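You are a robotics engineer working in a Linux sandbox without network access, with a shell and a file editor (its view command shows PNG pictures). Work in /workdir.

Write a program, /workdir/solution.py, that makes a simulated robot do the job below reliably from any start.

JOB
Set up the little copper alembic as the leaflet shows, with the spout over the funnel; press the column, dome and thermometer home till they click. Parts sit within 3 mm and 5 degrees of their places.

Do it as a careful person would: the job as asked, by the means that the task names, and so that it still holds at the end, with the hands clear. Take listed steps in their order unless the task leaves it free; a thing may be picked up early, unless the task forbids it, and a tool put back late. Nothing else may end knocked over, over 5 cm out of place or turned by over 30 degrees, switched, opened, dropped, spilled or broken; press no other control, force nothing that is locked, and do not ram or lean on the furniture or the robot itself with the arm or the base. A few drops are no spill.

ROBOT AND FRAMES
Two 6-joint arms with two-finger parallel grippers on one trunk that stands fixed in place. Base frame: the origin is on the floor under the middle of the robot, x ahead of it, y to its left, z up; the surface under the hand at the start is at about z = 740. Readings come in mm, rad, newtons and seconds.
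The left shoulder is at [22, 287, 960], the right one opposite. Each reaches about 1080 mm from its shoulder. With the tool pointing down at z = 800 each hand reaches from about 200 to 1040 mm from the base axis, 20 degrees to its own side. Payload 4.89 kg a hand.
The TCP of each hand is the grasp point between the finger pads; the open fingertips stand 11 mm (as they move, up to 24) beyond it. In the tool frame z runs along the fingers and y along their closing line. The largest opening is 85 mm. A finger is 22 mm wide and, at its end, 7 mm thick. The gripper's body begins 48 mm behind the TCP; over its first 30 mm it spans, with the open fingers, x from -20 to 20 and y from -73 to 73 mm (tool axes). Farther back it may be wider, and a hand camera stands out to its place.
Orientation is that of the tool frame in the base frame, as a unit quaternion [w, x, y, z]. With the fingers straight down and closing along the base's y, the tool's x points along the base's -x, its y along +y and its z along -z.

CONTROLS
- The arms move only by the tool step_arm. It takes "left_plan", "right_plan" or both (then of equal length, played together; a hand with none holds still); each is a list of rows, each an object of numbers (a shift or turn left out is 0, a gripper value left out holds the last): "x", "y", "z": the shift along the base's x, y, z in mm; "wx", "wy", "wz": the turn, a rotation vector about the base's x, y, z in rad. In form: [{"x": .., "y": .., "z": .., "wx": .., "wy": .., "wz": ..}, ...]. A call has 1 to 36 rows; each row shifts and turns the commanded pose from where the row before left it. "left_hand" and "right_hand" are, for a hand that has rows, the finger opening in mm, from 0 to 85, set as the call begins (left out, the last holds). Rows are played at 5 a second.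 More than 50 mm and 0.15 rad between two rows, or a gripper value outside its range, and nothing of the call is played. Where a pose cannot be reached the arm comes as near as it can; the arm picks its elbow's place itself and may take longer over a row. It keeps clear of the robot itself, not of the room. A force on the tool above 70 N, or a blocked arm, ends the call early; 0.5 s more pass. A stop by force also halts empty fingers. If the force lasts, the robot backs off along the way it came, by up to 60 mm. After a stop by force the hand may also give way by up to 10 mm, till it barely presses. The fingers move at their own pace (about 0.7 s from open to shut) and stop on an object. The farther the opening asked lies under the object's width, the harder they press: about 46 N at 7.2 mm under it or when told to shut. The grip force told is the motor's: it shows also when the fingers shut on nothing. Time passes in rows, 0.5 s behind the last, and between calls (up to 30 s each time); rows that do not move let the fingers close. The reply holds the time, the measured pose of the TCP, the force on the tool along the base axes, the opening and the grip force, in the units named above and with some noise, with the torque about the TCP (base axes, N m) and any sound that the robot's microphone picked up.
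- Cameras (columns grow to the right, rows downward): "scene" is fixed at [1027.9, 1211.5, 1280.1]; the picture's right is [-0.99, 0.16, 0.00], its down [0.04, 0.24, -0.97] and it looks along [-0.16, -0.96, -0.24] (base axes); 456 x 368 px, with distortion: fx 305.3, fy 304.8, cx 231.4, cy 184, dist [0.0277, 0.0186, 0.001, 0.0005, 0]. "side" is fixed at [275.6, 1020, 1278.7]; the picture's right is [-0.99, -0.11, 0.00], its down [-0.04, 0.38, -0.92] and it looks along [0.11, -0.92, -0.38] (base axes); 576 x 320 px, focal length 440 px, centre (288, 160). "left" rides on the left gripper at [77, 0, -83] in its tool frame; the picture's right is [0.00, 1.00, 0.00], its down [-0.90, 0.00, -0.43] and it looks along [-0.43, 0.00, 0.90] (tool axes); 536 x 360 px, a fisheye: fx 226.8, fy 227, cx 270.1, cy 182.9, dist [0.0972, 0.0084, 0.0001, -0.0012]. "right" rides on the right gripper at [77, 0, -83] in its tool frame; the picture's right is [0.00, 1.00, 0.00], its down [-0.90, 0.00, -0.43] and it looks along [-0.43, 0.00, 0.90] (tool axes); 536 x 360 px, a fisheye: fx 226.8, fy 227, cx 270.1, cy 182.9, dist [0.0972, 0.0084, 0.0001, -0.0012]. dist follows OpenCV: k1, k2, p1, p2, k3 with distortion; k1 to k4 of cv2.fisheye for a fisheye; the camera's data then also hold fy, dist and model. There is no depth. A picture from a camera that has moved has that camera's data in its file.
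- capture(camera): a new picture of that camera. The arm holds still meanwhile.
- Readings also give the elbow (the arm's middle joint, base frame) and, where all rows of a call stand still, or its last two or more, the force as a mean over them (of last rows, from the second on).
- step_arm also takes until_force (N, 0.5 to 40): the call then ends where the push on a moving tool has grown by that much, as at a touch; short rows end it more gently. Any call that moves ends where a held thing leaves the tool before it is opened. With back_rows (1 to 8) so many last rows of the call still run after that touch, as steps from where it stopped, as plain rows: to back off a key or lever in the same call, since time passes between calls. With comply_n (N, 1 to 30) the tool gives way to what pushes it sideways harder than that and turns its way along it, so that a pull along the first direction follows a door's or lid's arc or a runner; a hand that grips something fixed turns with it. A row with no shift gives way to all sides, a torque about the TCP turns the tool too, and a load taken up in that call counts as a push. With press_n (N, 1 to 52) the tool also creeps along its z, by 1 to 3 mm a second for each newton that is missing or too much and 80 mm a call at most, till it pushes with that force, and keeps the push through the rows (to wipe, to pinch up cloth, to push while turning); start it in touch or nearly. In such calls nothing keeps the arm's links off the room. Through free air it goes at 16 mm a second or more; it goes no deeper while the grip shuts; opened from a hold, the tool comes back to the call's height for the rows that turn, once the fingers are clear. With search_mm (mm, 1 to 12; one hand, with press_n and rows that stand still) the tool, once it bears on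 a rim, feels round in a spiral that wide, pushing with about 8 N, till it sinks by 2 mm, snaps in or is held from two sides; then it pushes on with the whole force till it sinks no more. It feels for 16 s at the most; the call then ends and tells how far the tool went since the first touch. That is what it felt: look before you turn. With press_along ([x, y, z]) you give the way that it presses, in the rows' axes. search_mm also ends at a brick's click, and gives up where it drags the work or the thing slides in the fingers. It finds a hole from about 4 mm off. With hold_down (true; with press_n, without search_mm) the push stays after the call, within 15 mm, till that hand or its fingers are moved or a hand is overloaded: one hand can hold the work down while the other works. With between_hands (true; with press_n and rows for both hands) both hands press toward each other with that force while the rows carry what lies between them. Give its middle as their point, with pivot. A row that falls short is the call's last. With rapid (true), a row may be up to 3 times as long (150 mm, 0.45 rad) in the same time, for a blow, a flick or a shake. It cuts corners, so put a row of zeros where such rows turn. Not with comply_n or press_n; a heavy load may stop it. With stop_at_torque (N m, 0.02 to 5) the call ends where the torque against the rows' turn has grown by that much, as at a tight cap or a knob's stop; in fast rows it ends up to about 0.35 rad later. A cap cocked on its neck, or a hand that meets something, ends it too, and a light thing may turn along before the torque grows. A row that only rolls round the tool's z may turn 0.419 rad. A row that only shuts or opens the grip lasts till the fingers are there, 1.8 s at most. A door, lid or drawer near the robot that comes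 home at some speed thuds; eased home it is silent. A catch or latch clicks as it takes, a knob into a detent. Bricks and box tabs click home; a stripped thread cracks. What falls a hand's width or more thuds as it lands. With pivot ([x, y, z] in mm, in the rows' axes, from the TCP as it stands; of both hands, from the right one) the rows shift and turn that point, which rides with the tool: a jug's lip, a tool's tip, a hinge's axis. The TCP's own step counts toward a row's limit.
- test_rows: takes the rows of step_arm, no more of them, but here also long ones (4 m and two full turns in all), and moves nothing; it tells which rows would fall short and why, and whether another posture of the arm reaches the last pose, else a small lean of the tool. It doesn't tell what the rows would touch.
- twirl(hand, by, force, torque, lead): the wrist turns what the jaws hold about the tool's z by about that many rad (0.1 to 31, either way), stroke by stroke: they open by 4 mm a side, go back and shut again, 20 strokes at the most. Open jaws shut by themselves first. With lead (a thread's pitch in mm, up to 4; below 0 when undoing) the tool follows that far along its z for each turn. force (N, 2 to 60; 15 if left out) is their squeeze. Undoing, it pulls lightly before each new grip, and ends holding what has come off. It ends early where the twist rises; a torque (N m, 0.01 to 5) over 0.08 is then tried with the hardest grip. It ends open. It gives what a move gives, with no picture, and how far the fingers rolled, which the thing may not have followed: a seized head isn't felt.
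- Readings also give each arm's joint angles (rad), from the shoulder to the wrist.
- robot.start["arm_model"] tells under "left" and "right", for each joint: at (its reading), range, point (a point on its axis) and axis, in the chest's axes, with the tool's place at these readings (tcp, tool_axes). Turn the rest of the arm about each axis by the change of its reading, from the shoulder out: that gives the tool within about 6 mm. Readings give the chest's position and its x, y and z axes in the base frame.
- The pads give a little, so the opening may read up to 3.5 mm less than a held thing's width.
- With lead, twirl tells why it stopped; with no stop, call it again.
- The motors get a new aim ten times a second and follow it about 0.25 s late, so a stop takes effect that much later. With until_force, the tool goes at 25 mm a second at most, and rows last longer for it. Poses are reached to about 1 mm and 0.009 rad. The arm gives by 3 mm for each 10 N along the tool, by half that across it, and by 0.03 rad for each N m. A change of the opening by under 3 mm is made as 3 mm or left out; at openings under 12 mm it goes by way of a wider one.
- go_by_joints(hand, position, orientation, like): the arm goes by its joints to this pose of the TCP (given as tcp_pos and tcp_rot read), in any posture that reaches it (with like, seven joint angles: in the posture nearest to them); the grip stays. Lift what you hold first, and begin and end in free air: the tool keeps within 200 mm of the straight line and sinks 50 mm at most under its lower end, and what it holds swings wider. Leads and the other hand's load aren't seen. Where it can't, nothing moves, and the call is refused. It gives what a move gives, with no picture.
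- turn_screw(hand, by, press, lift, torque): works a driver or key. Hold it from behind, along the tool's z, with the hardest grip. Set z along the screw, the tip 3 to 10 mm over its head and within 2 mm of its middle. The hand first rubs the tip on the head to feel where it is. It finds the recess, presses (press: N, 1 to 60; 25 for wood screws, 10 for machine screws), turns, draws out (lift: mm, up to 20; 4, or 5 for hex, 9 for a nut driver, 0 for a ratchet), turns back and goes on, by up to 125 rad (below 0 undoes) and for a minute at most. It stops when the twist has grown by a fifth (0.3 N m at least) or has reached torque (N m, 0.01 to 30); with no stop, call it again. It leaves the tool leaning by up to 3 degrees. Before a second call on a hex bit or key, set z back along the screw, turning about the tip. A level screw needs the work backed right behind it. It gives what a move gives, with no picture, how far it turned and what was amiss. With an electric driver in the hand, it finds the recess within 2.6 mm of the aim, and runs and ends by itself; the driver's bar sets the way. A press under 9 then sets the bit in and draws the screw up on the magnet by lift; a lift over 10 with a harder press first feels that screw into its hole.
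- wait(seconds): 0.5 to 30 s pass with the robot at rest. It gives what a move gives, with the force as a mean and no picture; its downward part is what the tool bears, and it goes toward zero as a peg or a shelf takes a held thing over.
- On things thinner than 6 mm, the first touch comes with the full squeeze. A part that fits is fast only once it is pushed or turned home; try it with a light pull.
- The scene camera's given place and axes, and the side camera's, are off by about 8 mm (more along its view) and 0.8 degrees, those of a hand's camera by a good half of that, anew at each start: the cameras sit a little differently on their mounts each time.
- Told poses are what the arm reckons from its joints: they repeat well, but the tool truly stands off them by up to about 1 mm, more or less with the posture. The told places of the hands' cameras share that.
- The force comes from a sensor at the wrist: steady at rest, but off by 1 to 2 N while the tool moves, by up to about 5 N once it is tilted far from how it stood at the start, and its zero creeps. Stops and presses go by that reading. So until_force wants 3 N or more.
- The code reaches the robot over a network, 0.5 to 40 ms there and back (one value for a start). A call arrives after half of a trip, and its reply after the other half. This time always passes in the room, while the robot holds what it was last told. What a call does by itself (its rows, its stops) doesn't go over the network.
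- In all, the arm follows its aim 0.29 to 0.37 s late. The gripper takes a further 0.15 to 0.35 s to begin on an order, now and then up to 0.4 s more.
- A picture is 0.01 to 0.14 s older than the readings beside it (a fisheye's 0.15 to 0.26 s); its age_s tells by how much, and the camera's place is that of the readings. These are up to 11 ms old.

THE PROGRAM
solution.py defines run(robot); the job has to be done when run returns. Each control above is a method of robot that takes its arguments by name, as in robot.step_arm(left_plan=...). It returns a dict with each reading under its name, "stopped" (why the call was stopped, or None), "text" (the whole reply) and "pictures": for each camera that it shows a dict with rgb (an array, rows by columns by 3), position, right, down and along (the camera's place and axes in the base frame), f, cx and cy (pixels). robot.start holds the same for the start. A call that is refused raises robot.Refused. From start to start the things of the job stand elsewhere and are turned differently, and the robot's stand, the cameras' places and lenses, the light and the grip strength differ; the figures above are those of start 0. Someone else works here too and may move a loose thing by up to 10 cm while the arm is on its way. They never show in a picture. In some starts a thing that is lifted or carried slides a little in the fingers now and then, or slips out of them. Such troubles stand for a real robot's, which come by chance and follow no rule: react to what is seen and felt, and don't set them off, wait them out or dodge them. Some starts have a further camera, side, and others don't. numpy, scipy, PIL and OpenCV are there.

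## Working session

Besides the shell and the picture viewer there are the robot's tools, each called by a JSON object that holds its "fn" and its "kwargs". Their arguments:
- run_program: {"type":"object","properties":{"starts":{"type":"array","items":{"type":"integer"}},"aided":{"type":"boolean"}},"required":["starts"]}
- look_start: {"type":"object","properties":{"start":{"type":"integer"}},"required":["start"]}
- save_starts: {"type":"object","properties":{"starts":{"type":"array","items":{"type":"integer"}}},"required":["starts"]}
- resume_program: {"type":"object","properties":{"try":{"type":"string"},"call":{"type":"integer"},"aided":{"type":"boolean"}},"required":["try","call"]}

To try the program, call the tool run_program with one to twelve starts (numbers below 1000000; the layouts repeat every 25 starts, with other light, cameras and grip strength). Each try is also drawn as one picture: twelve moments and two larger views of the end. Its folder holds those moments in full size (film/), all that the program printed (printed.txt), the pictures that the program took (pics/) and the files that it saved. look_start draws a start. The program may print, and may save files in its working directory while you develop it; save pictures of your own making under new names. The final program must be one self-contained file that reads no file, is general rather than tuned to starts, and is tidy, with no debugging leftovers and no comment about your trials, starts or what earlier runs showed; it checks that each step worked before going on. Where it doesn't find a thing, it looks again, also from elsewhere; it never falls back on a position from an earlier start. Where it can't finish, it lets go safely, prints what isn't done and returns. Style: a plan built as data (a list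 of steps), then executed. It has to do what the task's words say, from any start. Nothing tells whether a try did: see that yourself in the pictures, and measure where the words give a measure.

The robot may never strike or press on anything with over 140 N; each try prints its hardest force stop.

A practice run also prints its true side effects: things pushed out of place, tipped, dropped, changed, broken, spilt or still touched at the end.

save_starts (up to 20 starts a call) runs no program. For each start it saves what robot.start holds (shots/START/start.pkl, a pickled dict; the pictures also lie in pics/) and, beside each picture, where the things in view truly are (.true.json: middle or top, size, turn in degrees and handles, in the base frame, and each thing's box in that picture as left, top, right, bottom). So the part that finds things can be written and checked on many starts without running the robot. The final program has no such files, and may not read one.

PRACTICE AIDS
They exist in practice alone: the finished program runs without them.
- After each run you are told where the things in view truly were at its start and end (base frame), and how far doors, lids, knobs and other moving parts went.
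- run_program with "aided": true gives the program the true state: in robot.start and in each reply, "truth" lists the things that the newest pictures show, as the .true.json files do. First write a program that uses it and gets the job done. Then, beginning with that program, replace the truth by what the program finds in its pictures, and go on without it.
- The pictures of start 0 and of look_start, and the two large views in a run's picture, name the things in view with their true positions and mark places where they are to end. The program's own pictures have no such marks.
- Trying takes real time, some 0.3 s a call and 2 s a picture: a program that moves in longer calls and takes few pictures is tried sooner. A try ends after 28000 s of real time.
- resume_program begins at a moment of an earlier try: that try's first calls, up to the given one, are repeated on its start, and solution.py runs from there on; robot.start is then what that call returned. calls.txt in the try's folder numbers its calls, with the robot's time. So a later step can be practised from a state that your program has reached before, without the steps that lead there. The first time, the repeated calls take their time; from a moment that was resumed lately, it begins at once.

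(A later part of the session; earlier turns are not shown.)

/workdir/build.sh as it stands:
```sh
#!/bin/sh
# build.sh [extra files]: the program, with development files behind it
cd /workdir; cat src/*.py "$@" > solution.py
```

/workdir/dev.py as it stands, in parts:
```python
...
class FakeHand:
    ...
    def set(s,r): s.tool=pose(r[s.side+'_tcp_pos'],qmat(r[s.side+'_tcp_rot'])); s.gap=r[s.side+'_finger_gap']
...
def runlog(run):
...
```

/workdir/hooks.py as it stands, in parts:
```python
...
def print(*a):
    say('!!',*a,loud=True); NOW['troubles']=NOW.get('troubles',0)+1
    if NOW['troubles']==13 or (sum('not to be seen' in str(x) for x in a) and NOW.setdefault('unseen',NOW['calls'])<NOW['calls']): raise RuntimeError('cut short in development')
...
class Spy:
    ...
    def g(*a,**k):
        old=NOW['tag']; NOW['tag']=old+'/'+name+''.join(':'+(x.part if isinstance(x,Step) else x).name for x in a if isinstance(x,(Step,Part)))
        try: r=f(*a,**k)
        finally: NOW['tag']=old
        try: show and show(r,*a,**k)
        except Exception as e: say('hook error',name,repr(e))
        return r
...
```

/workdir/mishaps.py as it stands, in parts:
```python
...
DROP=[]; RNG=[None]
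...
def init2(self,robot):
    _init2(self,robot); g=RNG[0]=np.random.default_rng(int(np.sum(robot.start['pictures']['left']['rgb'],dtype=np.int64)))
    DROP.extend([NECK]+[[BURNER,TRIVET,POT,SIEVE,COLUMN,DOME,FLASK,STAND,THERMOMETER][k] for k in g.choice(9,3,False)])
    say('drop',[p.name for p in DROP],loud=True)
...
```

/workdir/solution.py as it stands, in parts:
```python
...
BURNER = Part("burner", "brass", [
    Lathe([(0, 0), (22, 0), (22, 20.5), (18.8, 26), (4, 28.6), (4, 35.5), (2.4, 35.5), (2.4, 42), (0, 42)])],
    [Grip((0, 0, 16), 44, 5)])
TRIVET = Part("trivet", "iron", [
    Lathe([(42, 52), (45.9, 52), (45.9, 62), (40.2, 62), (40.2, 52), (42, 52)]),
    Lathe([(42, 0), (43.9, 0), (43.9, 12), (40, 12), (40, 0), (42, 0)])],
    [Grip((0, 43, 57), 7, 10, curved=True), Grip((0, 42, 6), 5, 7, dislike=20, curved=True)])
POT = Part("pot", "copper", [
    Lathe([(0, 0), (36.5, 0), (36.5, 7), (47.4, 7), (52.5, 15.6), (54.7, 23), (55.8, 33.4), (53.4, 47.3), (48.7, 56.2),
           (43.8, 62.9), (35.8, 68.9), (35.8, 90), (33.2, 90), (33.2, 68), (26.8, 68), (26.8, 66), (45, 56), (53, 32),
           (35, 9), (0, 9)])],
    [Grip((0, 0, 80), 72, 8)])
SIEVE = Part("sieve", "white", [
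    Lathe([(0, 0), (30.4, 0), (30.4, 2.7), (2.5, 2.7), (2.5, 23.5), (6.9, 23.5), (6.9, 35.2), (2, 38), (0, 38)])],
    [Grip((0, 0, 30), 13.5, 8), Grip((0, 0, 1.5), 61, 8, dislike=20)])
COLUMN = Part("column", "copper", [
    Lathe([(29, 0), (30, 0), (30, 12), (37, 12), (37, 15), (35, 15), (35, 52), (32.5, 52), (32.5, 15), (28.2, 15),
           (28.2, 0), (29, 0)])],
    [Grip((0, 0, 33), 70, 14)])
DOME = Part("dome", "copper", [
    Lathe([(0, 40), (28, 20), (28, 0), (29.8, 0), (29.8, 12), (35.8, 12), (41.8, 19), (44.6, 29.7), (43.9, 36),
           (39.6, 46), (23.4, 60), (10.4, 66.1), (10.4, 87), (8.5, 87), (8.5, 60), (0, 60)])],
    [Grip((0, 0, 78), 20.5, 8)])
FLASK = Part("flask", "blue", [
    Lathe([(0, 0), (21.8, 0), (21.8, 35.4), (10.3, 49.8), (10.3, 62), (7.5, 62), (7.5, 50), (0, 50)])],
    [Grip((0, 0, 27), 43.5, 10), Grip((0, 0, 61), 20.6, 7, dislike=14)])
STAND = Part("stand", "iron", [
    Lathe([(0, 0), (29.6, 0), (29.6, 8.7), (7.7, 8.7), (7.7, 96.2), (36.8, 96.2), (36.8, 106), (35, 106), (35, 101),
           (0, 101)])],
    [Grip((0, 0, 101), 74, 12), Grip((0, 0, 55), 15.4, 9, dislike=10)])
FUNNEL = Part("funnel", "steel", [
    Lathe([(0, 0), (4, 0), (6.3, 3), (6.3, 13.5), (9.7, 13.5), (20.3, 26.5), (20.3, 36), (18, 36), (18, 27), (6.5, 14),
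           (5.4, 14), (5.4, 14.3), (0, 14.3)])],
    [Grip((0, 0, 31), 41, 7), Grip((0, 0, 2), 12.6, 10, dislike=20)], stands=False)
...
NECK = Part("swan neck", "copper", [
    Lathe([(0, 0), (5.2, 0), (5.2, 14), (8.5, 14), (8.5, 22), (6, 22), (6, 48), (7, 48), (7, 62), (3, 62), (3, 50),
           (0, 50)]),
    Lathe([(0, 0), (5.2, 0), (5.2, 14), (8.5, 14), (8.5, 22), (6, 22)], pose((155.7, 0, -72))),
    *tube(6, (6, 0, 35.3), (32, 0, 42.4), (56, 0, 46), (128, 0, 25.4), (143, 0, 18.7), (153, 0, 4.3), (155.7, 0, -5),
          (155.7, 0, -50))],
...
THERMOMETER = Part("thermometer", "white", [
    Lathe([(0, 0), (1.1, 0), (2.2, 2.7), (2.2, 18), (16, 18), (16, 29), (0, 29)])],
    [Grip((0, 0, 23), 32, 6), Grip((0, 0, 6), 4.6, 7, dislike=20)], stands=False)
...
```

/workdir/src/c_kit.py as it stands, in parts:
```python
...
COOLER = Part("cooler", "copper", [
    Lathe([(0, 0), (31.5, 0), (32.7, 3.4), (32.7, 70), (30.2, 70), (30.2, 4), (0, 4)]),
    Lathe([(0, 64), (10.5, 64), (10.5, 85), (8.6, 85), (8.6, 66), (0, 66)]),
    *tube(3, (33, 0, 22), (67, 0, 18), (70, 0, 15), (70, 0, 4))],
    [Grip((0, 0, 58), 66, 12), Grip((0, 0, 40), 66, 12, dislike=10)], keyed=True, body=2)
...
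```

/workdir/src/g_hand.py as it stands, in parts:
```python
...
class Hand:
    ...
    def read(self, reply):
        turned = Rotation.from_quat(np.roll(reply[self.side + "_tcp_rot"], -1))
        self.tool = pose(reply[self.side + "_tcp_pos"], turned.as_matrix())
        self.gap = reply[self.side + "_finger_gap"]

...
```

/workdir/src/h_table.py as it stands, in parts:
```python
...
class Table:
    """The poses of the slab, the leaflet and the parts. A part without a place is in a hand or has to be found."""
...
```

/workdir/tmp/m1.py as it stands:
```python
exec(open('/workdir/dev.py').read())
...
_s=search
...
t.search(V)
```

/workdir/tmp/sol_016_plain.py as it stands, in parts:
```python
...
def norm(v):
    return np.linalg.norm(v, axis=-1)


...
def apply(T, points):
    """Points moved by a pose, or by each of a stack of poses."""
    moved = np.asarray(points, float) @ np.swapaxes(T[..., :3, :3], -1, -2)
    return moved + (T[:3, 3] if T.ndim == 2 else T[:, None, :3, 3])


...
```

```bash
cd /workdir; cat tmp/m1.py; cat tmp/s1.sh; cat tmp/s3.py | head -40; grep -n "flask" runs/018_start270/log.txt | head -20
```

```text
exec(open('/workdir/dev.py').read())
import resource
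print('import',rss())
V,L=runlog(sys.argv[1]); V=[v for v in V if v.tag=='/survey']; L['views']=None; import gc; gc.collect(); print('views',len(V),rss())
import ctypes; ctypes.CDLL('libc.so.6').malloc_trim(0); base=rss()[0]
import tracemalloc; tracemalloc.start()
t=Table.__new__(Table); t.hands=[]; t.slab,t.leaflet,t.places,t.last_seen,t.seated=L['slab'],L['leaflet'],{},{},set()
_s=search
def search(part,*a):
    t0=time.time(); r=_s(part,*a); print(part.name,round(r[0],2),[x//2**20 for x in tracemalloc.get_traced_memory()],rss()[0]-base,round(time.time()-t0),end='; '); tracemalloc.reset_peak(); return r
t.search(V)
export OMP_NUM_THREADS=1 OPENBLAS_NUM_THREADS=1
echo "$@" | tr ' ' '\n' | xargs -P2 -n1 python tmp/s1.py | sort -s -k1,1 | paste - - - 
"s3.py RUN a b part x y z: where the search loses an upright part"
exec(open('/workdir/dev.py').read())
def setup(run,a,b,name):
    V,L=runlog(run); P=([v.e['places'] for v in V if v.e['call']>b]+[L['places']])[0]; V=[v for v in V if a<v.e['call']<=b]; part=[p for k,p in PARTS.items() if k.startswith(name)][0]; slab=L['slab']
    P={k:T for k,T in P.items() if k!=part.name}; others=[(FITTINGS[4:],slab),([LEAFLET],L['leaflet'])]+[(PARTS[k].shapes,T) for k,T in P.items()]
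    C=[Clues(v) for v in V]
    for c in C:
        c.view.discount(FITTINGS,slab)
        for s,T in others[1:]: c.explain(s,T)
    return part,C,slab,others
def report(run,a,b,name,m):
    part,C,slab,others=setup(run,a,b,name); m=np.array(m,float)
    sp=likely_spots(part,C,slab,60); d=norm((sp-m)[:,:2]); st={}
    G=[g for s in sp[:18] for g in match_sketches(part,C,slab,s,st)]; own=max(match_sketches(part,C,slab,sp[d.argmin()],st) or [(0,np.eye(4))],key=lambda g:g[0])
    q,T=search(part,C,slab,others,[])
    print(run,a,b,'spot',d.argmin(),int(d.min()),'sketch',round(float(own[0]),3),int(norm(apply(own[1],part.middle)-m)),'rank',sum(g[0]>own[0] for g in G),'best',round(float(max(g[0] for g in G)),3),'true settles',round(settle(part,pose(m-part.middle),C,others)[0],2),'search',round(q,2),int(norm(apply(T,part.middle)-m)),flush=True)
CASES=[('015_start135',0,44,'thermo',(239,-268,754)),('015_start135',44,85,'thermo',(239,-268,754)),('015_start135',85,125,'thermo',(239,-268,754)),('015_start135',125,169,'thermo',(239,-268,754)),('014_start130',0,43,'thermo',(242,-323,754)),('014_start130',771,784,'thermo',(242,-323,754)),('013_start105',0,43,'thermo',(242,-323,754)),('013_start110',0,43,'thermo',(239,-268,754)),('015_start133',0,43,'thermo',(247,-397,754))]
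if __name__=='__main__':
    for c in CASES: report(*c)
8:[40 144s cpu79]  search flask [ -82.2 -429.9  -31.5] tilt 0.7 hd -0.1 51 [51, 51, 51, 51] ([493.0, -380.0, 771.0], 0)
100:[240 733s cpu154]  carry flask right grip 0 5.6 lean 15.0 15.0
101:[247 760s cpu154]   forget flask
102:[247 760s cpu154] !! While setting the flask: the flask is not where it was
103:[262 797s cpu172]  search flask [ -82.5 -430.5  -31.5] tilt 0.7 hd -0.1 43 [43, 43, 43, 43] ([493.0, -380.0, 771.0], 0)
104:[276 853s cpu186]  search flask [304.3 286.   -3.9] tilt 105.0 hd -96.6 54 [55, 54, 54, 51] ([493.0, -380.0, 771.0], 0)
105:[276 853s cpu252]   forget flask
106:[276 853s cpu252] !! While setting the flask: no hand can take the flask
107:[292 938s cpu271]  search flask [246.2 307.3 -26.2] tilt 17.4 hd 65.6 19 [23, 23, 23, 23] ([493.0, -380.0, 771.0], 0)
108:[304 994s cpu288]  search flask [199.  384.1  27. ] tilt 168.1 hd -120.0 23 [28, 27, 26, 26] ([493.0, -380.0, 771.0], 0)
116:[350 1160s cpu317]  search flask [ -82.2 -430.   -30.5] tilt 0.8 hd -0.0 52 [52, 52, 52, 52] ([493.0, -380.0, 771.0], 0)
120:[350 1160s cpu342]  carry flask right grip 0 5.6 lean 15.0 15.0
121:[355 1204s cpu343]  measure flask [ -81.7 -430.5  -31.7] tilt 0.8 hd -0.3 [70, 69] like 41 ([493.0, -380.0, 771.0], 0)
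122:[355 1204s cpu344]  carry flask right grip 0 5.6 lean 16.0 15.0
123:[358 1217s cpu344]   gone? flask False [ 66.6 329. ]
124:[358 1217s cpu345]  measure flask [ -82.1 -430.8  -31.7] tilt 0.9 hd -0.4 [72, 64, 72] like 44 ([493.0, -380.0, 771.0], 0)
125:[361 1224s cpu345]   gone? flask False [ 64.4 465.8]
126:[362 1226s cpu345]   forget flask
128:[366 1241s cpu346]  fetched flask for [-40. -85.   0.] tilt 0.0 hd -0.0
132:[381 1282s cpu348]  measure flask [-40.3 -85.6   0. ] tilt 0.1 hd -0.1 [66, 46, 68] like 61 ([535.0, -35.0, 803.0], 0)
```

```bash
cd /workdir; cat > tmp/v1.py <<'E'
"v1.py RUN: survey search offline; merit and distance to where the run's first measure had each part"
exec(open('/workdir/dev.py').read())
for run in sys.argv[1:]:
    V,L=runlog(run); tr={}
    for v in V:
        if v.tag!='/survey': break
        for t in v.e['truth'] or []: tr.setdefault(t['name'],t['centre'])
    V=[v for v in V if v.tag=='/survey']
    t=Table.__new__(Table); t.hands=[]; t.slab,t.leaflet,t.places,t.last_seen,t.seated=L['slab'],L['leaflet'],{},{},set()
    out=[]
    if '_s' not in globals(): _s=search
    def search(part,*a):
        r=_s(part,*a); c=[c for n,c in tr.items() if part.name.split()[-1] in n and not (part is COOLER and 'stand' in n)]
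        out.append(f"{part.name[:4]} {int(100*r[0])}/{int(norm(apply(r[1],part.middle)-c[0])) if c and r[1] is not None else '?'}"); return r
    t.search(V); print(run,' '.join(out),flush=True)
E
export OMP_NUM_THREADS=1 OPENBLAS_NUM_THREADS=1
(timeout 560 python tmp/v1.py 018_start270 018_start256 018_start269 017_start240 &  timeout 560 python tmp/v1.py 018_start267 018_start266 018_start272 017_start246; wait)
```

```text
018_start267 pot 67/0 dome 72/0 colu 70/0 cool 65/20 triv 69/0 stan 67/0 flas 75/0 burn 72/0 swan 66/2 siev 74/0 funn 70/0 ther 70/1
018_start270 pot 64/0 dome 67/1 colu 60/1 cool 62/19 triv 58/1 stan 63/0 flas 66/0 burn 72/0 swan 63/2 siev 70/1 funn 66/0 ther 65/1
018_start256 pot 66/1 dome 67/1 colu 67/0 cool 64/21 triv 66/0 stan 64/0 flas 74/0 burn 73/1 swan 69/3 siev 73/1 funn 65/0 ther 68/1
018_start266 pot 69/0 dome 71/0 colu 69/0 cool 64/20 triv 70/0 stan 64/0 flas 73/0 burn 71/0 swan 67/1 siev 73/0 funn 53/1 ther 68/0
018_start269 pot 71/1 dome 70/1 colu 67/0 cool 64/20 triv 64/1 stan 62/0 flas 74/1 burn 75/1 swan 69/4 siev 73/1 funn 64/0 ther 69/1
018_start272 pot 65/0 dome 68/0 colu 64/0 cool 70/20 triv 66/1 stan 67/0 flas 70/0 burn 73/0 swan 64/1 siev 72/0 funn 68/0 ther 68/0
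017_start246 pot 63/0 dome 66/1 colu 68/1 cool 57/20 triv 65/1 stan 66/1 flas 70/0 burn 72/0 swan 61/2 siev 70/1 funn 64/0 ther 66/1
017_start240 pot 60/1 dome 62/1 colu 57/1 cool 61/20 triv 44/2 stan 61/0 flas 68/1 burn 60/0 swan 61/2 siev 62/0 funn 57/1 ther 63/1
```

```bash
cd /workdir; grep -n -i "trivet" runs/017_start240/log.txt | head -12; python - <<'E'
s=open('mishaps.py').read()
s=s.replace("    DROP.extend([NECK]+[[BURNER,TRIVET,POT,SIEVE,COLUMN,DOME,FLASK,STAND,THERMOMETER][k] for k in g.choice(9,3,False)])","    if robot.start.get('truth'): DROP.extend([NECK]+[[BURNER,TRIVET,POT,SIEVE,COLUMN,DOME,FLASK,STAND,THERMOMETER,FUNNEL,COOLER][k] for k in g.choice(11,2,False)])")
open('mishaps.py','w').write(s)
E
./build.sh hooks.py mishaps.py; tail -20 solution.py | head -12
```

```text
6:[42 157s cpu101]  search trivet [-135.8  426.4  -26.1] tilt 8.4 hd -0.0 44 [44, 44, 44, 44] ([391.0, 480.0, 777.0], 8)
29:[83 304s cpu145]  search trivet [-134.4  426.   -25.4] tilt 8.8 hd -0.1 58 [58, 58, 58, 54] ([391.0, 480.0, 777.0], 8)
50:[112 404s cpu157]  carry trivet left grip 0 3.5 lean 9.0 0.0
51:[117 421s cpu158]  measure trivet [-134.1  425.8  -25.3] tilt 8.8 hd 0.4 [53, 66] like 60 ([391.0, 480.0, 777.0], 8)
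52:[117 421s cpu158]  carry trivet left grip 0 3.5 lean 9.0 0.0
53:[119 426s cpu159]   gone? trivet False [  62.3 1049. ]
54:[119 426s cpu159]  measure trivet [-133.8  425.8  -25. ] tilt 9.0 hd 1.2 [50, 66, 65] like 61 ([391.0, 480.0, 777.0], 8)
55:[122 433s cpu159]   gone? trivet False [  43.6 1122.6]
56:[123 436s cpu159]   forget trivet
58:[127 450s cpu162]  fetched trivet for [15. 70.  0.] tilt 0.0 hd -0.0
62:[142 493s cpu163]  measure trivet [15.4 70.5  0.4] tilt 0.2 hd -0.2 [60, 55, 55] like 57 ([540.0, 119.0, 803.0], 0)
wrap(Hand,'see_load',lambda r,h,v,o: say('  load',len(v),r if r is None else r*[1,1,1,57,57,57],'gap',h.gap))
wrap(Hand,'feel_down',lambda r,h,d: say('  touch',r,at(h),force()))
wrap(Hand,'press',lambda r,h,*a,**k: say('  press',*a,*k.values(),at(h),force(),h.gap))
wrap(Job,'fetch',lambda r,self,hand,part,goal: say(' fetched',part.name,'for',brief(goal)))
# development only: drops parts at a random moment of the carry to exercise the recovery
DROP=[]; RNG=[None]
_init2=Job.__init__
def init2(self,robot):
    _init2(self,robot); g=RNG[0]=np.random.default_rng(int(np.sum(robot.start['pictures']['left']['rgb'],dtype=np.int64)))
    if robot.start.get('truth'): DROP.extend([NECK]+[[BURNER,TRIVET,POT,SIEVE,COLUMN,DOME,FLASK,STAND,THERMOMETER,FUNNEL,COOLER][k] for k in g.choice(11,2,False)])
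    say('drop',[p.name for p in DROP],loud=True)
Job.__init__=init2
```

{"fn": "run_program", "kwargs": {"starts": [303,307,308,309,313,311], "aided": true}}

```text
start 303: the program ran to its end; ended at 2291 s after 711 calls; force stops 0; side effects: herb still neck is still touched; picture: runs/019_start303/film.png
truly, at the start (base frame, mm): spirit burner middle [676.0, 235.0, 761.0], turned -16.0 degrees; iron trivet middle [413.0, 385.0, 781.0], turned -18.0 degrees; still pot middle [552.0, 402.0, 795.0], turned 14.0 degrees; herb sieve middle [355.0, 160.0, 769.0], turned -90.0 degrees; cooler stand middle [538.0, -206.0, 803.0], turned -173.0 degrees; coil cooler middle [588.0, -325.0, 792.0], turned -161.0 degrees; little flask middle [466.0, -337.0, 781.0], turned 132.0 degrees; little funnel middle [304.0, -143.0, 768.0], turned -177.0 degrees; swan neck middle [355.0, -28.0, 819.0], turned -90.0 degrees; still column middle [485.0, 265.0, 776.0], turned -90.0 degrees; onion dome middle [365.0, 257.0, 793.0], turned -90.0 degrees; still thermometer middle [353.0, -312.0, 764.0], turned 122.0 degrees; little blue t-shirt middle [786.0, 433.0, 775.0], its own corners (two of the hem, then the upper outer ends) [[711.0, 434.0, 742.0], [777.0, 440.0, 741.0], [839.0, 341.0, 741.0], [728.0, 515.0, 741.0]], the middle of its top edge [876.0, 410.0, 742.0], 21% lying open; alembic leaflet middle [788.0, -199.0, 873.0], turned -84.0 degrees; stone slab middle [525.0, 50.0, 764.0], turned -90.0 degrees; alembic work board middle [470.0, 50.0, 790.0], turned -90.0 degrees
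truly, at the end (base frame, mm): spirit burner middle [541.0, 120.0, 793.0], turned -1.0 degrees; iron trivet middle [540.0, 120.0, 803.0], turned -18.0 degrees; still pot middle [541.0, 120.0, 872.0], turned -1.0 degrees; cooler stand middle [555.0, -35.0, 825.0], turned -158.0 degrees; coil cooler middle [535.0, -35.0, 914.0], turned -90.0 degrees; little flask middle [485.0, -35.0, 803.0], turned 162.0 degrees; little funnel middle [485.0, -35.0, 838.0], turned -87.0 degrees; swan neck middle [385.0, 11.0, 813.0], turned -68.0 degrees; still column middle [541.0, 120.0, 931.0], turned -92.0 degrees; onion dome middle [541.0, 120.0, 988.0], turned -105.0 degrees; still thermometer middle [353.0, -312.0, 764.0], turned 122.0 degrees; alembic work board middle [470.0, 50.0, 790.0], turned -90.0 degrees; stone slab middle [525.0, 50.0, 764.0], turned -90.0 degrees; alembic leaflet middle [788.0, -199.0, 873.0], turned -84.0 degrees
[0 0s cpu2] drop ['swan neck', 'stand', 'column']
[52 203s cpu84] !! While setting the burner: the burner has been moved
[199 609s cpu130] dropping at [-19.7 195.4  68.9] tilt 0.3 hd -2.7
[200 610s cpu130] !! While setting the column: test drop of column
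[335 990s cpu179] dropping at [  20.4 -229.8   36.7] tilt 0.3 hd 12.4
[336 992s cpu179] !! While setting the stand: test drop of stand
[482 1418s cpu236] dropping at [-152.8   -0.1  122.6] tilt 0.8 hd -90.1
[483 1420s cpu236] !! While setting the swan neck: test drop of swan neck
[531 1621s cpu299] !! While setting the swan neck: it is not clear how the swan neck sits in the fingers
[534 1632s cpu302] !! While getting clear: it is not clear how the swan neck sits in the fingers
[577 1790s cpu337] !! While setting the swan neck: it is not clear how the swan neck sits in the fingers
[580 1801s cpu338] !! While getting clear: it is not clear how the swan neck sits in the fingers
[623 1957s cpu374] !! While setting the swan neck: it is not clear how the swan neck sits in the fingers
[626 1968s cpu377] !! While getting clear: it is not clear how the swan neck sits in the fingers
[667 2134s cpu428] !! While setting the swan neck: the swan neck slipped out of the fingers
[708 2279s cpu463] !! While setting the swan neck: it is not clear how the swan neck sits in the fingers
[711 2291s cpu466] !! While getting clear: it is not clear how the swan neck sits in the fingers
[711 2291s cpu466] cut short in development
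[711 2291s cpu466] end

start 307: the program ran to its end; ended at 2011 s after 634 calls; force stops 0; side effects: none; picture: runs/019_start307/film.png
truly, at the start (base frame, mm): spirit burner middle [622.0, 228.0, 761.0], turned -88.0 degrees; iron trivet middle [282.0, 441.0, 780.0], turned -37.0 degrees; still pot middle [488.0, 480.0, 791.0], turned 47.0 degrees; herb sieve middle [305.0, 160.0, 769.0], turned -90.0 degrees; cooler stand middle [643.0, 71.0, 793.0], turned -87.0 degrees; coil cooler middle [543.0, -367.0, 789.0], turned 79.0 degrees; little flask middle [253.0, -137.0, 781.0], turned 81.0 degrees; little funnel middle [314.0, -309.0, 768.0], turned -117.0 degrees; swan neck middle [305.0, -28.0, 819.0], turned -90.0 degrees; still column middle [529.0, 336.0, 776.0], turned 1.0 degrees; onion dome middle [286.0, 264.0, 793.0], turned -90.0 degrees; still thermometer middle [335.0, -167.0, 764.0], turned 108.0 degrees; little blue t-shirt middle [736.0, 433.0, 775.0], its own corners (two of the hem, then the upper outer ends) [[661.0, 435.0, 742.0], [727.0, 440.0, 741.0], [789.0, 342.0, 741.0], [678.0, 515.0, 741.0]], the middle of its top edge [825.0, 410.0, 742.0], 21% lying open; stone slab middle [475.0, 50.0, 764.0], turned -90.0 degrees; alembic leaflet middle [771.0, -223.0, 873.0], turned -96.0 degrees; alembic work board middle [420.0, 50.0, 790.0], turned -90.0 degrees
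truly, at the end (base frame, mm): spirit burner middle [490.0, 120.0, 793.0], turned -89.0 degrees; iron trivet middle [490.0, 120.0, 803.0], turned 68.0 degrees; still pot middle [490.0, 120.0, 872.0], turned 15.0 degrees; herb sieve middle [491.0, 119.0, 914.0], turned -135.0 degrees; cooler stand middle [505.0, -34.0, 825.0], turned -87.0 degrees; coil cooler middle [485.0, -34.0, 914.0], turned -91.0 degrees; little flask middle [436.0, -35.0, 803.0], turned 141.0 degrees; little funnel middle [435.0, -35.0, 838.0], turned 18.0 degrees; swan neck middle [497.0, 42.0, 1010.0], turned -84.0 degrees; still column middle [490.0, 120.0, 931.0], turned -53.0 degrees; onion dome middle [490.0, 120.0, 988.0], turned -107.0 degrees; still thermometer middle [489.0, 120.0, 1078.0], turned -8.0 degrees; alembic work board middle [420.0, 50.0, 790.0], turned -90.0 degrees
[0 0s cpu2] drop ['swan neck', 'column', 'dome']
[159 502s cpu117] !! While setting the sieve: the sieve sits 1.7 mm and 0 degrees off its place
[204 621s cpu134] dropping at [ 62.9 233.8  80.9] tilt 0.3 hd -10.9
[205 623s cpu134] !! While setting the column: test drop of column
[275 827s cpu165] dropping at [-132.9  189.5  101. ] tilt 0.2 hd -3.5
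[276 829s cpu165] !! While setting the dome: test drop of dome
[482 1440s cpu236] dropping at [-164.    -0.6  112.6] tilt 1.5 hd -90.1
[483 1443s cpu236] !! While setting the swan neck: test drop of swan neck
[634 2011s cpu431] !! The alembic is set up.
[634 2011s cpu431] end

start 308: the program ran to its end; ended at 1871 s after 611 calls; force stops 0; side effects: herb still cooler was dropped, not set down; herb still column was dropped, not set down; herb still neck was dropped, not set down; picture: runs/019_start308/film.png
truly, at the start (base frame, mm): spirit burner middle [629.0, 106.0, 761.0], turned 177.0 degrees; iron trivet middle [312.0, 290.0, 781.0], turned -167.0 degrees; still pot middle [447.0, 258.0, 795.0], turned -12.0 degrees; herb sieve middle [281.0, -1.0, 769.0], turned -173.0 degrees; cooler stand middle [622.0, -85.0, 793.0], turned 103.0 degrees; coil cooler middle [471.0, -391.0, 792.0], turned 39.0 degrees; little flask middle [339.0, -318.0, 781.0], turned -123.0 degrees; little funnel middle [322.0, -418.0, 768.0], turned 90.0 degrees; swan neck middle [305.0, -178.0, 819.0], turned -90.0 degrees; still column middle [435.0, 115.0, 776.0], turned -90.0 degrees; onion dome middle [315.0, 107.0, 793.0], turned -90.0 degrees; still thermometer middle [247.0, -397.0, 754.0], turned 9.0 degrees; alembic leaflet middle [749.0, -371.0, 873.0], turned -90.0 degrees; stone slab middle [475.0, -100.0, 764.0], turned -90.0 degrees; little blue t-shirt middle [736.0, 283.0, 775.0], its own corners (two of the hem, then the upper outer ends) [[661.0, 284.0, 742.0], [727.0, 290.0, 741.0], [789.0, 191.0, 741.0], [678.0, 365.0, 741.0]], the middle of its top edge [826.0, 260.0, 742.0], 21% lying open; alembic work board middle [420.0,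 -100.0, 790.0], turned -90.0 degrees
truly, at the end (base frame, mm): spirit burner middle [490.0, -30.0, 793.0], turned 147.0 degrees; iron trivet middle [490.0, -29.0, 803.0], turned -91.0 degrees; still pot middle [490.0, -29.0, 872.0], turned -12.0 degrees; herb sieve middle [491.0, -28.0, 914.0], turned 127.0 degrees; cooler stand middle [505.0, -186.0, 825.0], turned 103.0 degrees; coil cooler middle [484.0, -185.0, 914.0], turned -91.0 degrees; little flask middle [435.0, -184.0, 803.0], turned -108.0 degrees; little funnel middle [435.0, -184.0, 838.0], turned -136.0 degrees; swan neck middle [497.0, -108.0, 1010.0], turned -85.0 degrees; still column middle [490.0, -29.0, 931.0], turned -103.0 degrees; onion dome middle [490.0, -29.0, 988.0], turned -106.0 degrees; still thermometer middle [490.0, -30.0, 1079.0], turned -156.0 degrees; alembic work board middle [420.0, -100.0, 790.0], turned -90.0 degrees; stone slab middle [475.0, -100.0, 764.0], turned -90.0 degrees
[0 0s cpu2] drop ['swan neck', 'column', 'cooler']
[177 537s cpu124] dropping at [-22.1 188.2 114.9] tilt 0.4 hd -6.1
[178 539s cpu124] !! While setting the column: test drop of column
[407 1234s cpu194] dropping at [  22.6 -194.   115.8] tilt 0.3 hd -112.6
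[408 1235s cpu194] !! While setting the cooler: test drop of cooler
[490 1473s cpu229] dropping at [-118.5   19.7  157.4] tilt 0.9 hd -88.6
[491 1475s cpu229] !! While setting the swan neck: test drop of swan neck
[611 1871s cpu365] !! The alembic is set up.
[611 1871s cpu365] end

start 309: the program ran to its end; ended at 2246 s after 706 calls; force stops 0; side effects: none; picture: runs/019_start309/film.png
truly, at the start (base frame, mm): spirit burner middle [868.0, 177.0, 761.0], turned 134.0 degrees; iron trivet middle [545.0, 436.0, 781.0], turned 104.0 degrees; still pot middle [750.0, 468.0, 792.0], turned 19.0 degrees; herb sieve middle [567.0, 145.0, 769.0], turned 88.0 degrees; cooler stand middle [785.0, -157.0, 803.0], turned 11.0 degrees; coil cooler middle [799.0, -390.0, 787.0], turned 23.0 degrees; little flask middle [523.0, -298.0, 781.0], turned 103.0 degrees; little funnel middle [636.0, -239.0, 768.0], turned 170.0 degrees; swan neck middle [555.0, -28.0, 819.0], turned -90.0 degrees; still column middle [716.0, 323.0, 776.0], turned 93.0 degrees; onion dome middle [524.0, 268.0, 793.0], turned -164.0 degrees; still thermometer middle [517.0, -179.0, 764.0], turned 173.0 degrees; alembic work board middle [670.0, 50.0, 790.0], turned -90.0 degrees; stone slab middle [725.0, 50.0, 764.0], turned -90.0 degrees
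truly, at the end (base frame, mm): spirit burner middle [740.0, 120.0, 793.0], turned 134.0 degrees; iron trivet middle [740.0, 120.0, 803.0], turned 133.0 degrees; still pot middle [741.0, 120.0, 872.0], turned 7.0 degrees; herb sieve middle [742.0, 121.0, 914.0], turned 80.0 degrees; cooler stand middle [755.0, -35.0, 825.0], turned 11.0 degrees; coil cooler middle [734.0, -35.0, 914.0], turned -88.0 degrees; little flask middle [686.0, -35.0, 803.0], turned 133.0 degrees; little funnel middle [685.0, -35.0, 838.0], turned -159.0 degrees; swan neck middle [748.0, 44.0, 1010.0], turned -85.0 degrees; still column middle [741.0, 120.0, 931.0], turned 95.0 degrees; onion dome middle [741.0, 120.0, 988.0], turned -179.0 degrees; still thermometer middle [741.0, 122.0, 1079.0], turned -127.0 degrees
[0 0s cpu2] drop ['swan neck', 'sieve', 'thermometer']
[182 600s cpu166] dropping at [-91.7  82.9 108.3] tilt 0.6 hd 9.5
[183 602s cpu166] !! While setting the sieve: test drop of sieve
[520 1594s cpu322] dropping at [-82.1   8.3 197.5] tilt 0.7 hd -88.3
[521 1596s cpu322] !! While setting the swan neck: test drop of swan neck
[632 2027s cpu463] dropping at [-194.3 -222.7   48.1] tilt 1.6 hd -57.8
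[633 2029s cpu463] !! While setting the thermometer: test drop of thermometer
[706 2246s cpu478] !! The alembic is set up.
[706 2246s cpu478] end

start 313: the program ran to its end; ended at 2549 s after 786 calls; force stops 0; side effects: none; picture: runs/019_start313/film.png
truly, at the start (base frame, mm): spirit burner middle [676.0, -6.0, 761.0], turned -150.0 degrees; iron trivet middle [410.0, 304.0, 781.0], turned -26.0 degrees; still pot middle [593.0, 241.0, 795.0], turned 2.0 degrees; herb sieve middle [388.0, 56.0, 769.0], turned 4.0 degrees; cooler stand middle [609.0, -317.0, 803.0], turned -72.0 degrees; coil cooler middle [590.0, -460.0, 792.0], turned 102.0 degrees; little flask middle [464.0, -437.0, 781.0], turned -31.0 degrees; little funnel middle [332.0, -372.0, 768.0], turned 68.0 degrees; swan neck middle [355.0, -128.0, 819.0], turned -90.0 degrees; still column middle [463.0, 155.0, 776.0], turned -91.0 degrees; onion dome middle [318.0, 174.0, 793.0], turned 0.0 degrees; still thermometer middle [362.0, -251.0, 764.0], turned 76.0 degrees; alembic leaflet middle [818.0, -308.0, 873.0], turned -82.0 degrees; little blue t-shirt middle [786.0, 333.0, 775.0], its own corners (two of the hem, then the upper outer ends) [[711.0, 335.0, 742.0], [777.0, 340.0, 741.0], [839.0, 242.0, 741.0], [728.0, 416.0, 741.0]], the middle of its top edge [876.0, 310.0, 742.0], 21% lying open; stone slab middle [525.0, -50.0, 764.0], turned -90.0 degrees; alembic work board middle [470.0, -50.0, 790.0], turned -90.0 degrees
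truly, at the end (base frame, mm): spirit burner middle [540.0, 20.0, 793.0], turned -141.0 degrees; iron trivet middle [540.0, 21.0, 803.0], turned -12.0 degrees; still pot middle [541.0, 20.0, 872.0], turned 2.0 degrees; herb sieve middle [540.0, 20.0, 914.0], turned 80.0 degrees; cooler stand middle [555.0, -135.0, 825.0], turned -43.0 degrees; coil cooler middle [534.0, -135.0, 914.0], turned -90.0 degrees; little flask middle [485.0, -134.0, 803.0], turned 16.0 degrees; little funnel middle [485.0, -134.0, 838.0], turned 118.0 degrees; swan neck middle [547.0, -57.0, 1010.0], turned -85.0 degrees; still column middle [541.0, 20.0, 931.0], turned -91.0 degrees; onion dome middle [541.0, 20.0, 988.0], turned -26.0 degrees; still thermometer middle [540.0, 20.0, 1078.0], turned 151.0 degrees
[0 0s cpu2] drop ['swan neck', 'dome', 'funnel']
[48 182s cpu86] !! While setting the burner: the burner has been moved
[190 599s cpu126] !! While setting the sieve: the sieve sits 1.8 mm and 0 degrees off its place
[294 920s cpu152] dropping at [-143.6  189.2   93.2] tilt 0.2 hd 0.2
[295 922s cpu152] !! While setting the dome: test drop of dome
[430 1317s cpu192] dropping at [-193.  -321.7   33.1] tilt 0.2 hd -0.6
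[431 1319s cpu192] !! While setting the funnel: test drop of funnel
[556 1693s cpu232] !! While setting the swan neck: the swan neck slipped out of the fingers
[611 1893s cpu262] dropping at [-106.6   84.2  143.7] tilt 8.7 hd -90.2
[612 1895s cpu262] !! While setting the swan neck: test drop of swan neck
[655 2061s cpu315] !! While setting the swan neck: the swan neck slipped out of the fingers
[786 2549s cpu447] !! The alembic is set up.
[786 2549s cpu447] end

start 311: the program ran to its end; ended at 1575 s after 452 calls; force stops 0; side effects: none; picture: runs/019_start311/film.png
truly, at the start (base frame, mm): spirit burner middle [616.0, 194.0, 771.0], turned 54.0 degrees; iron trivet middle [365.0, 334.0, 778.0], turned 82.0 degrees; still pot middle [638.0, 317.0, 795.0], turned -50.0 degrees; herb sieve middle [379.0, 16.0, 769.0], turned 79.0 degrees; cooler stand middle [626.0, -484.0, 797.0], turned -11.0 degrees; coil cooler middle [610.0, -308.0, 792.0], turned -162.0 degrees; little flask middle [417.0, -412.0, 781.0], turned -153.0 degrees; little funnel middle [481.0, -316.0, 768.0], turned 101.0 degrees; swan neck middle [405.0, -128.0, 819.0], turned -90.0 degrees; still column middle [535.0, 165.0, 776.0], turned -90.0 degrees; onion dome middle [386.0, 164.0, 793.0], turned -11.0 degrees; still thermometer middle [341.0, -247.0, 754.0], turned -10.0 degrees; stone slab middle [575.0, -50.0, 764.0], turned -90.0 degrees; alembic work board middle [520.0, -50.0, 790.0], turned -90.0 degrees; alembic leaflet middle [873.0, -317.0, 873.0], turned -99.0 degrees; little blue t-shirt middle [836.0, 333.0, 775.0], its own corners (two of the hem, then the upper outer ends) [[761.0, 334.0, 742.0], [827.0, 340.0, 741.0], [889.0, 241.0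, 741.0], [778.0, 415.0, 741.0]], the middle of its top edge [926.0, 310.0, 742.0], 21% lying open
truly, at the end (base frame, mm): spirit burner middle [590.0, 20.0, 793.0], turned 69.0 degrees; iron trivet middle [591.0, 20.0, 803.0], turned 164.0 degrees; still pot middle [592.0, 19.0, 872.0], turned -51.0 degrees; herb sieve middle [591.0, 19.0, 914.0], turned 108.0 degrees; cooler stand middle [626.0, -484.0, 797.0], turned -11.0 degrees; coil cooler middle [610.0, -308.0, 792.0], turned -162.0 degrees; little flask middle [417.0, -412.0, 781.0], turned -153.0 degrees; little funnel middle [481.0, -316.0, 768.0], turned 101.0 degrees; swan neck middle [405.0, -128.0, 819.0], turned -90.0 degrees; still column middle [592.0, 19.0, 931.0], turned -90.0 degrees; onion dome middle [471.0, 221.0, 793.0], turned 47.0 degrees; still thermometer middle [341.0, -247.0, 754.0], turned -10.0 degrees
[0 0s cpu2] drop ['swan neck', 'dome', 'trivet']
[125 445s cpu194] dropping at [-81.1 272.6  54.1] tilt 14.1 hd 165.7
[126 447s cpu194] !! While setting the trivet: test drop of trivet
[257 830s cpu237] !! While setting the column: the column slipped out of the fingers
[327 1050s cpu262] dropping at [-41.1 134.3 184.6] tilt 0.3 hd -9.8
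[328 1052s cpu262] !! While setting the dome: test drop of dome
[370 1196s cpu277] !! While setting the dome: the dome has been moved
[392 1264s cpu290] !! While setting the dome: the dome has been moved
[393 1266s cpu290] !! While getting clear: the left arm was stopped: stopped in row 4 (left hand): the held thing left the tool; the commanded pose is now the measured one
[407 1314s cpu361] !! While setting the dome: no hand can take the dome
[419 1378s cpu418] !! While setting the dome: no hand can take the dome
[434 1457s cpu480] !! While setting the dome: no hand can take the dome
[449 1535s cpu537] !! While setting the dome: no hand can take the dome
[449 1535s cpu537] !! Giving up: no hand can take the dome
[452 1575s cpu537] !! Not done: dome, flask, stand, funnel, cooler, swan neck, thermometer
[452 1575s cpu537] end
```

```bash
cd /workdir; awk -F'[[ ]' '$2>=318' runs/019_start311/log.txt | cut -c1-230 | head -70
```

```text
[318 1027s cpu258]  measure dome [-190.4  213.3  -21.8] tilt 0.4 hd -0.0 [62, 56] like 60 ([386.0, 164.0, 793.0], 0)
[318 1027s cpu259]  carry dome right grip 0 1.3 lean 0.0 0.0
[320 1032s cpu259]   gone? dome False [ 71.4 398.3]
[320 1032s cpu260]  measure dome [-190.2  213.1  -21.7] tilt 0.5 hd 0.1 [60, 58, 72] like 64 ([386.0, 164.0, 793.0], 0)
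[323 1038s cpu260]   gone? dome False [ 67.4 390.2]
[324 1041s cpu260]   forget dome
[325 1041s cpu260]   load 1 [ 0.3  0.3 -0.2  0.3  0.  -0. ] gap 20.4
[327 1050s cpu262] dropping at [-41.1 134.3 184.6] tilt 0.3 hd -9.8
[328 1052s cpu262]    robot: ['heard: thud'] at [534.6, 85.1, 1050.2] gap 44.8 of 4 rows /do:dome/fetch:dome/fetch:dome
[328 1052s cpu262] !! While setting the dome: test drop of dome
[344 1099s cpu270]  search dome [-42.3 228.9  35.6] tilt 124.4 hd -42.9 61 [61, 61, 61, 60] ([505.0, 202.0, 783.0], 124)
[352 1136s cpu272]  measure column [ 16.4  69.1 132.9] tilt 0.2 hd -0.3 [60, 64, 57] like 61 ([592.0, 19.0, 931.0], 0)
[352 1136s cpu273]  carry dome left grip 0 63.3 lean 34.0 90.0
[360 1165s cpu275]  measure column [ 17.6  69.  132.7] tilt 0.3 hd -0.7 [57, 52, 53] like 55 ([592.0, 19.0, 931.0], 0)
[366 1181s cpu277]  measure dome [-42.5 229.   36.6] tilt 124.3 hd -43.3 [44, 54] like 49 ([505.0, 202.0, 783.0], 124)
[366 1181s cpu277]  carry dome left grip 0 63.2 lean 34.0 90.0
[370 1196s cpu277]   gone? dome True [ 10.6 818.1]
[370 1196s cpu277]   forget dome
[370 1196s cpu277] !! While setting the dome: the dome has been moved
[384 1235s cpu288]  search dome [-33.2 262.3  35.5] tilt 123.9 hd -8.5 64 [64, 63, 63, 63] ([506.0, 216.0, 783.0], 124)
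[384 1235s cpu288]  carry dome left grip 0 65.3 lean 34.0 90.0
[389 1257s cpu289]  measure dome [-33.9 261.9  36.6] tilt 124.5 hd -9.3 [40, 56] like 48 ([506.0, 216.0, 783.0], 124)
[389 1257s cpu289]  carry dome left grip 0 65.9 lean 34.0 90.0
[392 1264s cpu290]   gone? dome True [ 14.5 374.7]
[392 1264s cpu290]   forget dome
[392 1264s cpu290] !! While setting the dome: the dome has been moved
[393 1266s cpu290]    robot: ['stopped in row 4 (left hand): the held thing left the tool; the commanded pose is now the measured one'] at [420.3, 230.4, 847.4] gap 45.2 of 13 rows /get_clear
[393 1266s cpu290] !! While getting clear: the left arm was stopped: stopped in row 4 (left hand): the held thing left the tool; the commanded pose is now the measured one
[407 1314s cpu300]  search dome [-103.1  271.4   65. ] tilt 179.4 hd -180.0 59 [59, 59, 59, 59] ([471.0, 221.0, 793.0], 180)
[407 1314s cpu361]   forget dome
[407 1314s cpu361] !! While setting the dome: no hand can take the dome
[419 1378s cpu363]  search dome [-103.3  271.1   64.9] tilt 179.7 hd -180.0 64 [59, 59, 45, 45] ([471.0, 221.0, 793.0], 180)
[419 1378s cpu418]   forget dome
[419 1378s cpu418] !! While setting the dome: no hand can take the dome
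[434 1457s cpu420]  search dome [-103.1  270.9   64.9] tilt 179.6 hd 179.9 62 [57, 57, 39, 34] ([471.0, 221.0, 793.0], 180)
[434 1457s cpu480]   forget dome
[434 1457s cpu480] !! While setting the dome: no hand can take the dome
[449 1535s cpu483]  search dome [-103.   271.3   65.1] tilt 179.4 hd 180.0 63 [58, 58, 35, 31] ([471.0, 221.0, 793.0], 180)
[449 1535s cpu537]   forget dome
[449 1535s cpu537] !! While setting the dome: no hand can take the dome
[449 1535s cpu537] !! Giving up: no hand can take the dome
[452 1575s cpu537] !! Not done: dome, flask, stand, funnel, cooler, swan neck, thermometer
[452 1575s cpu537] end
```

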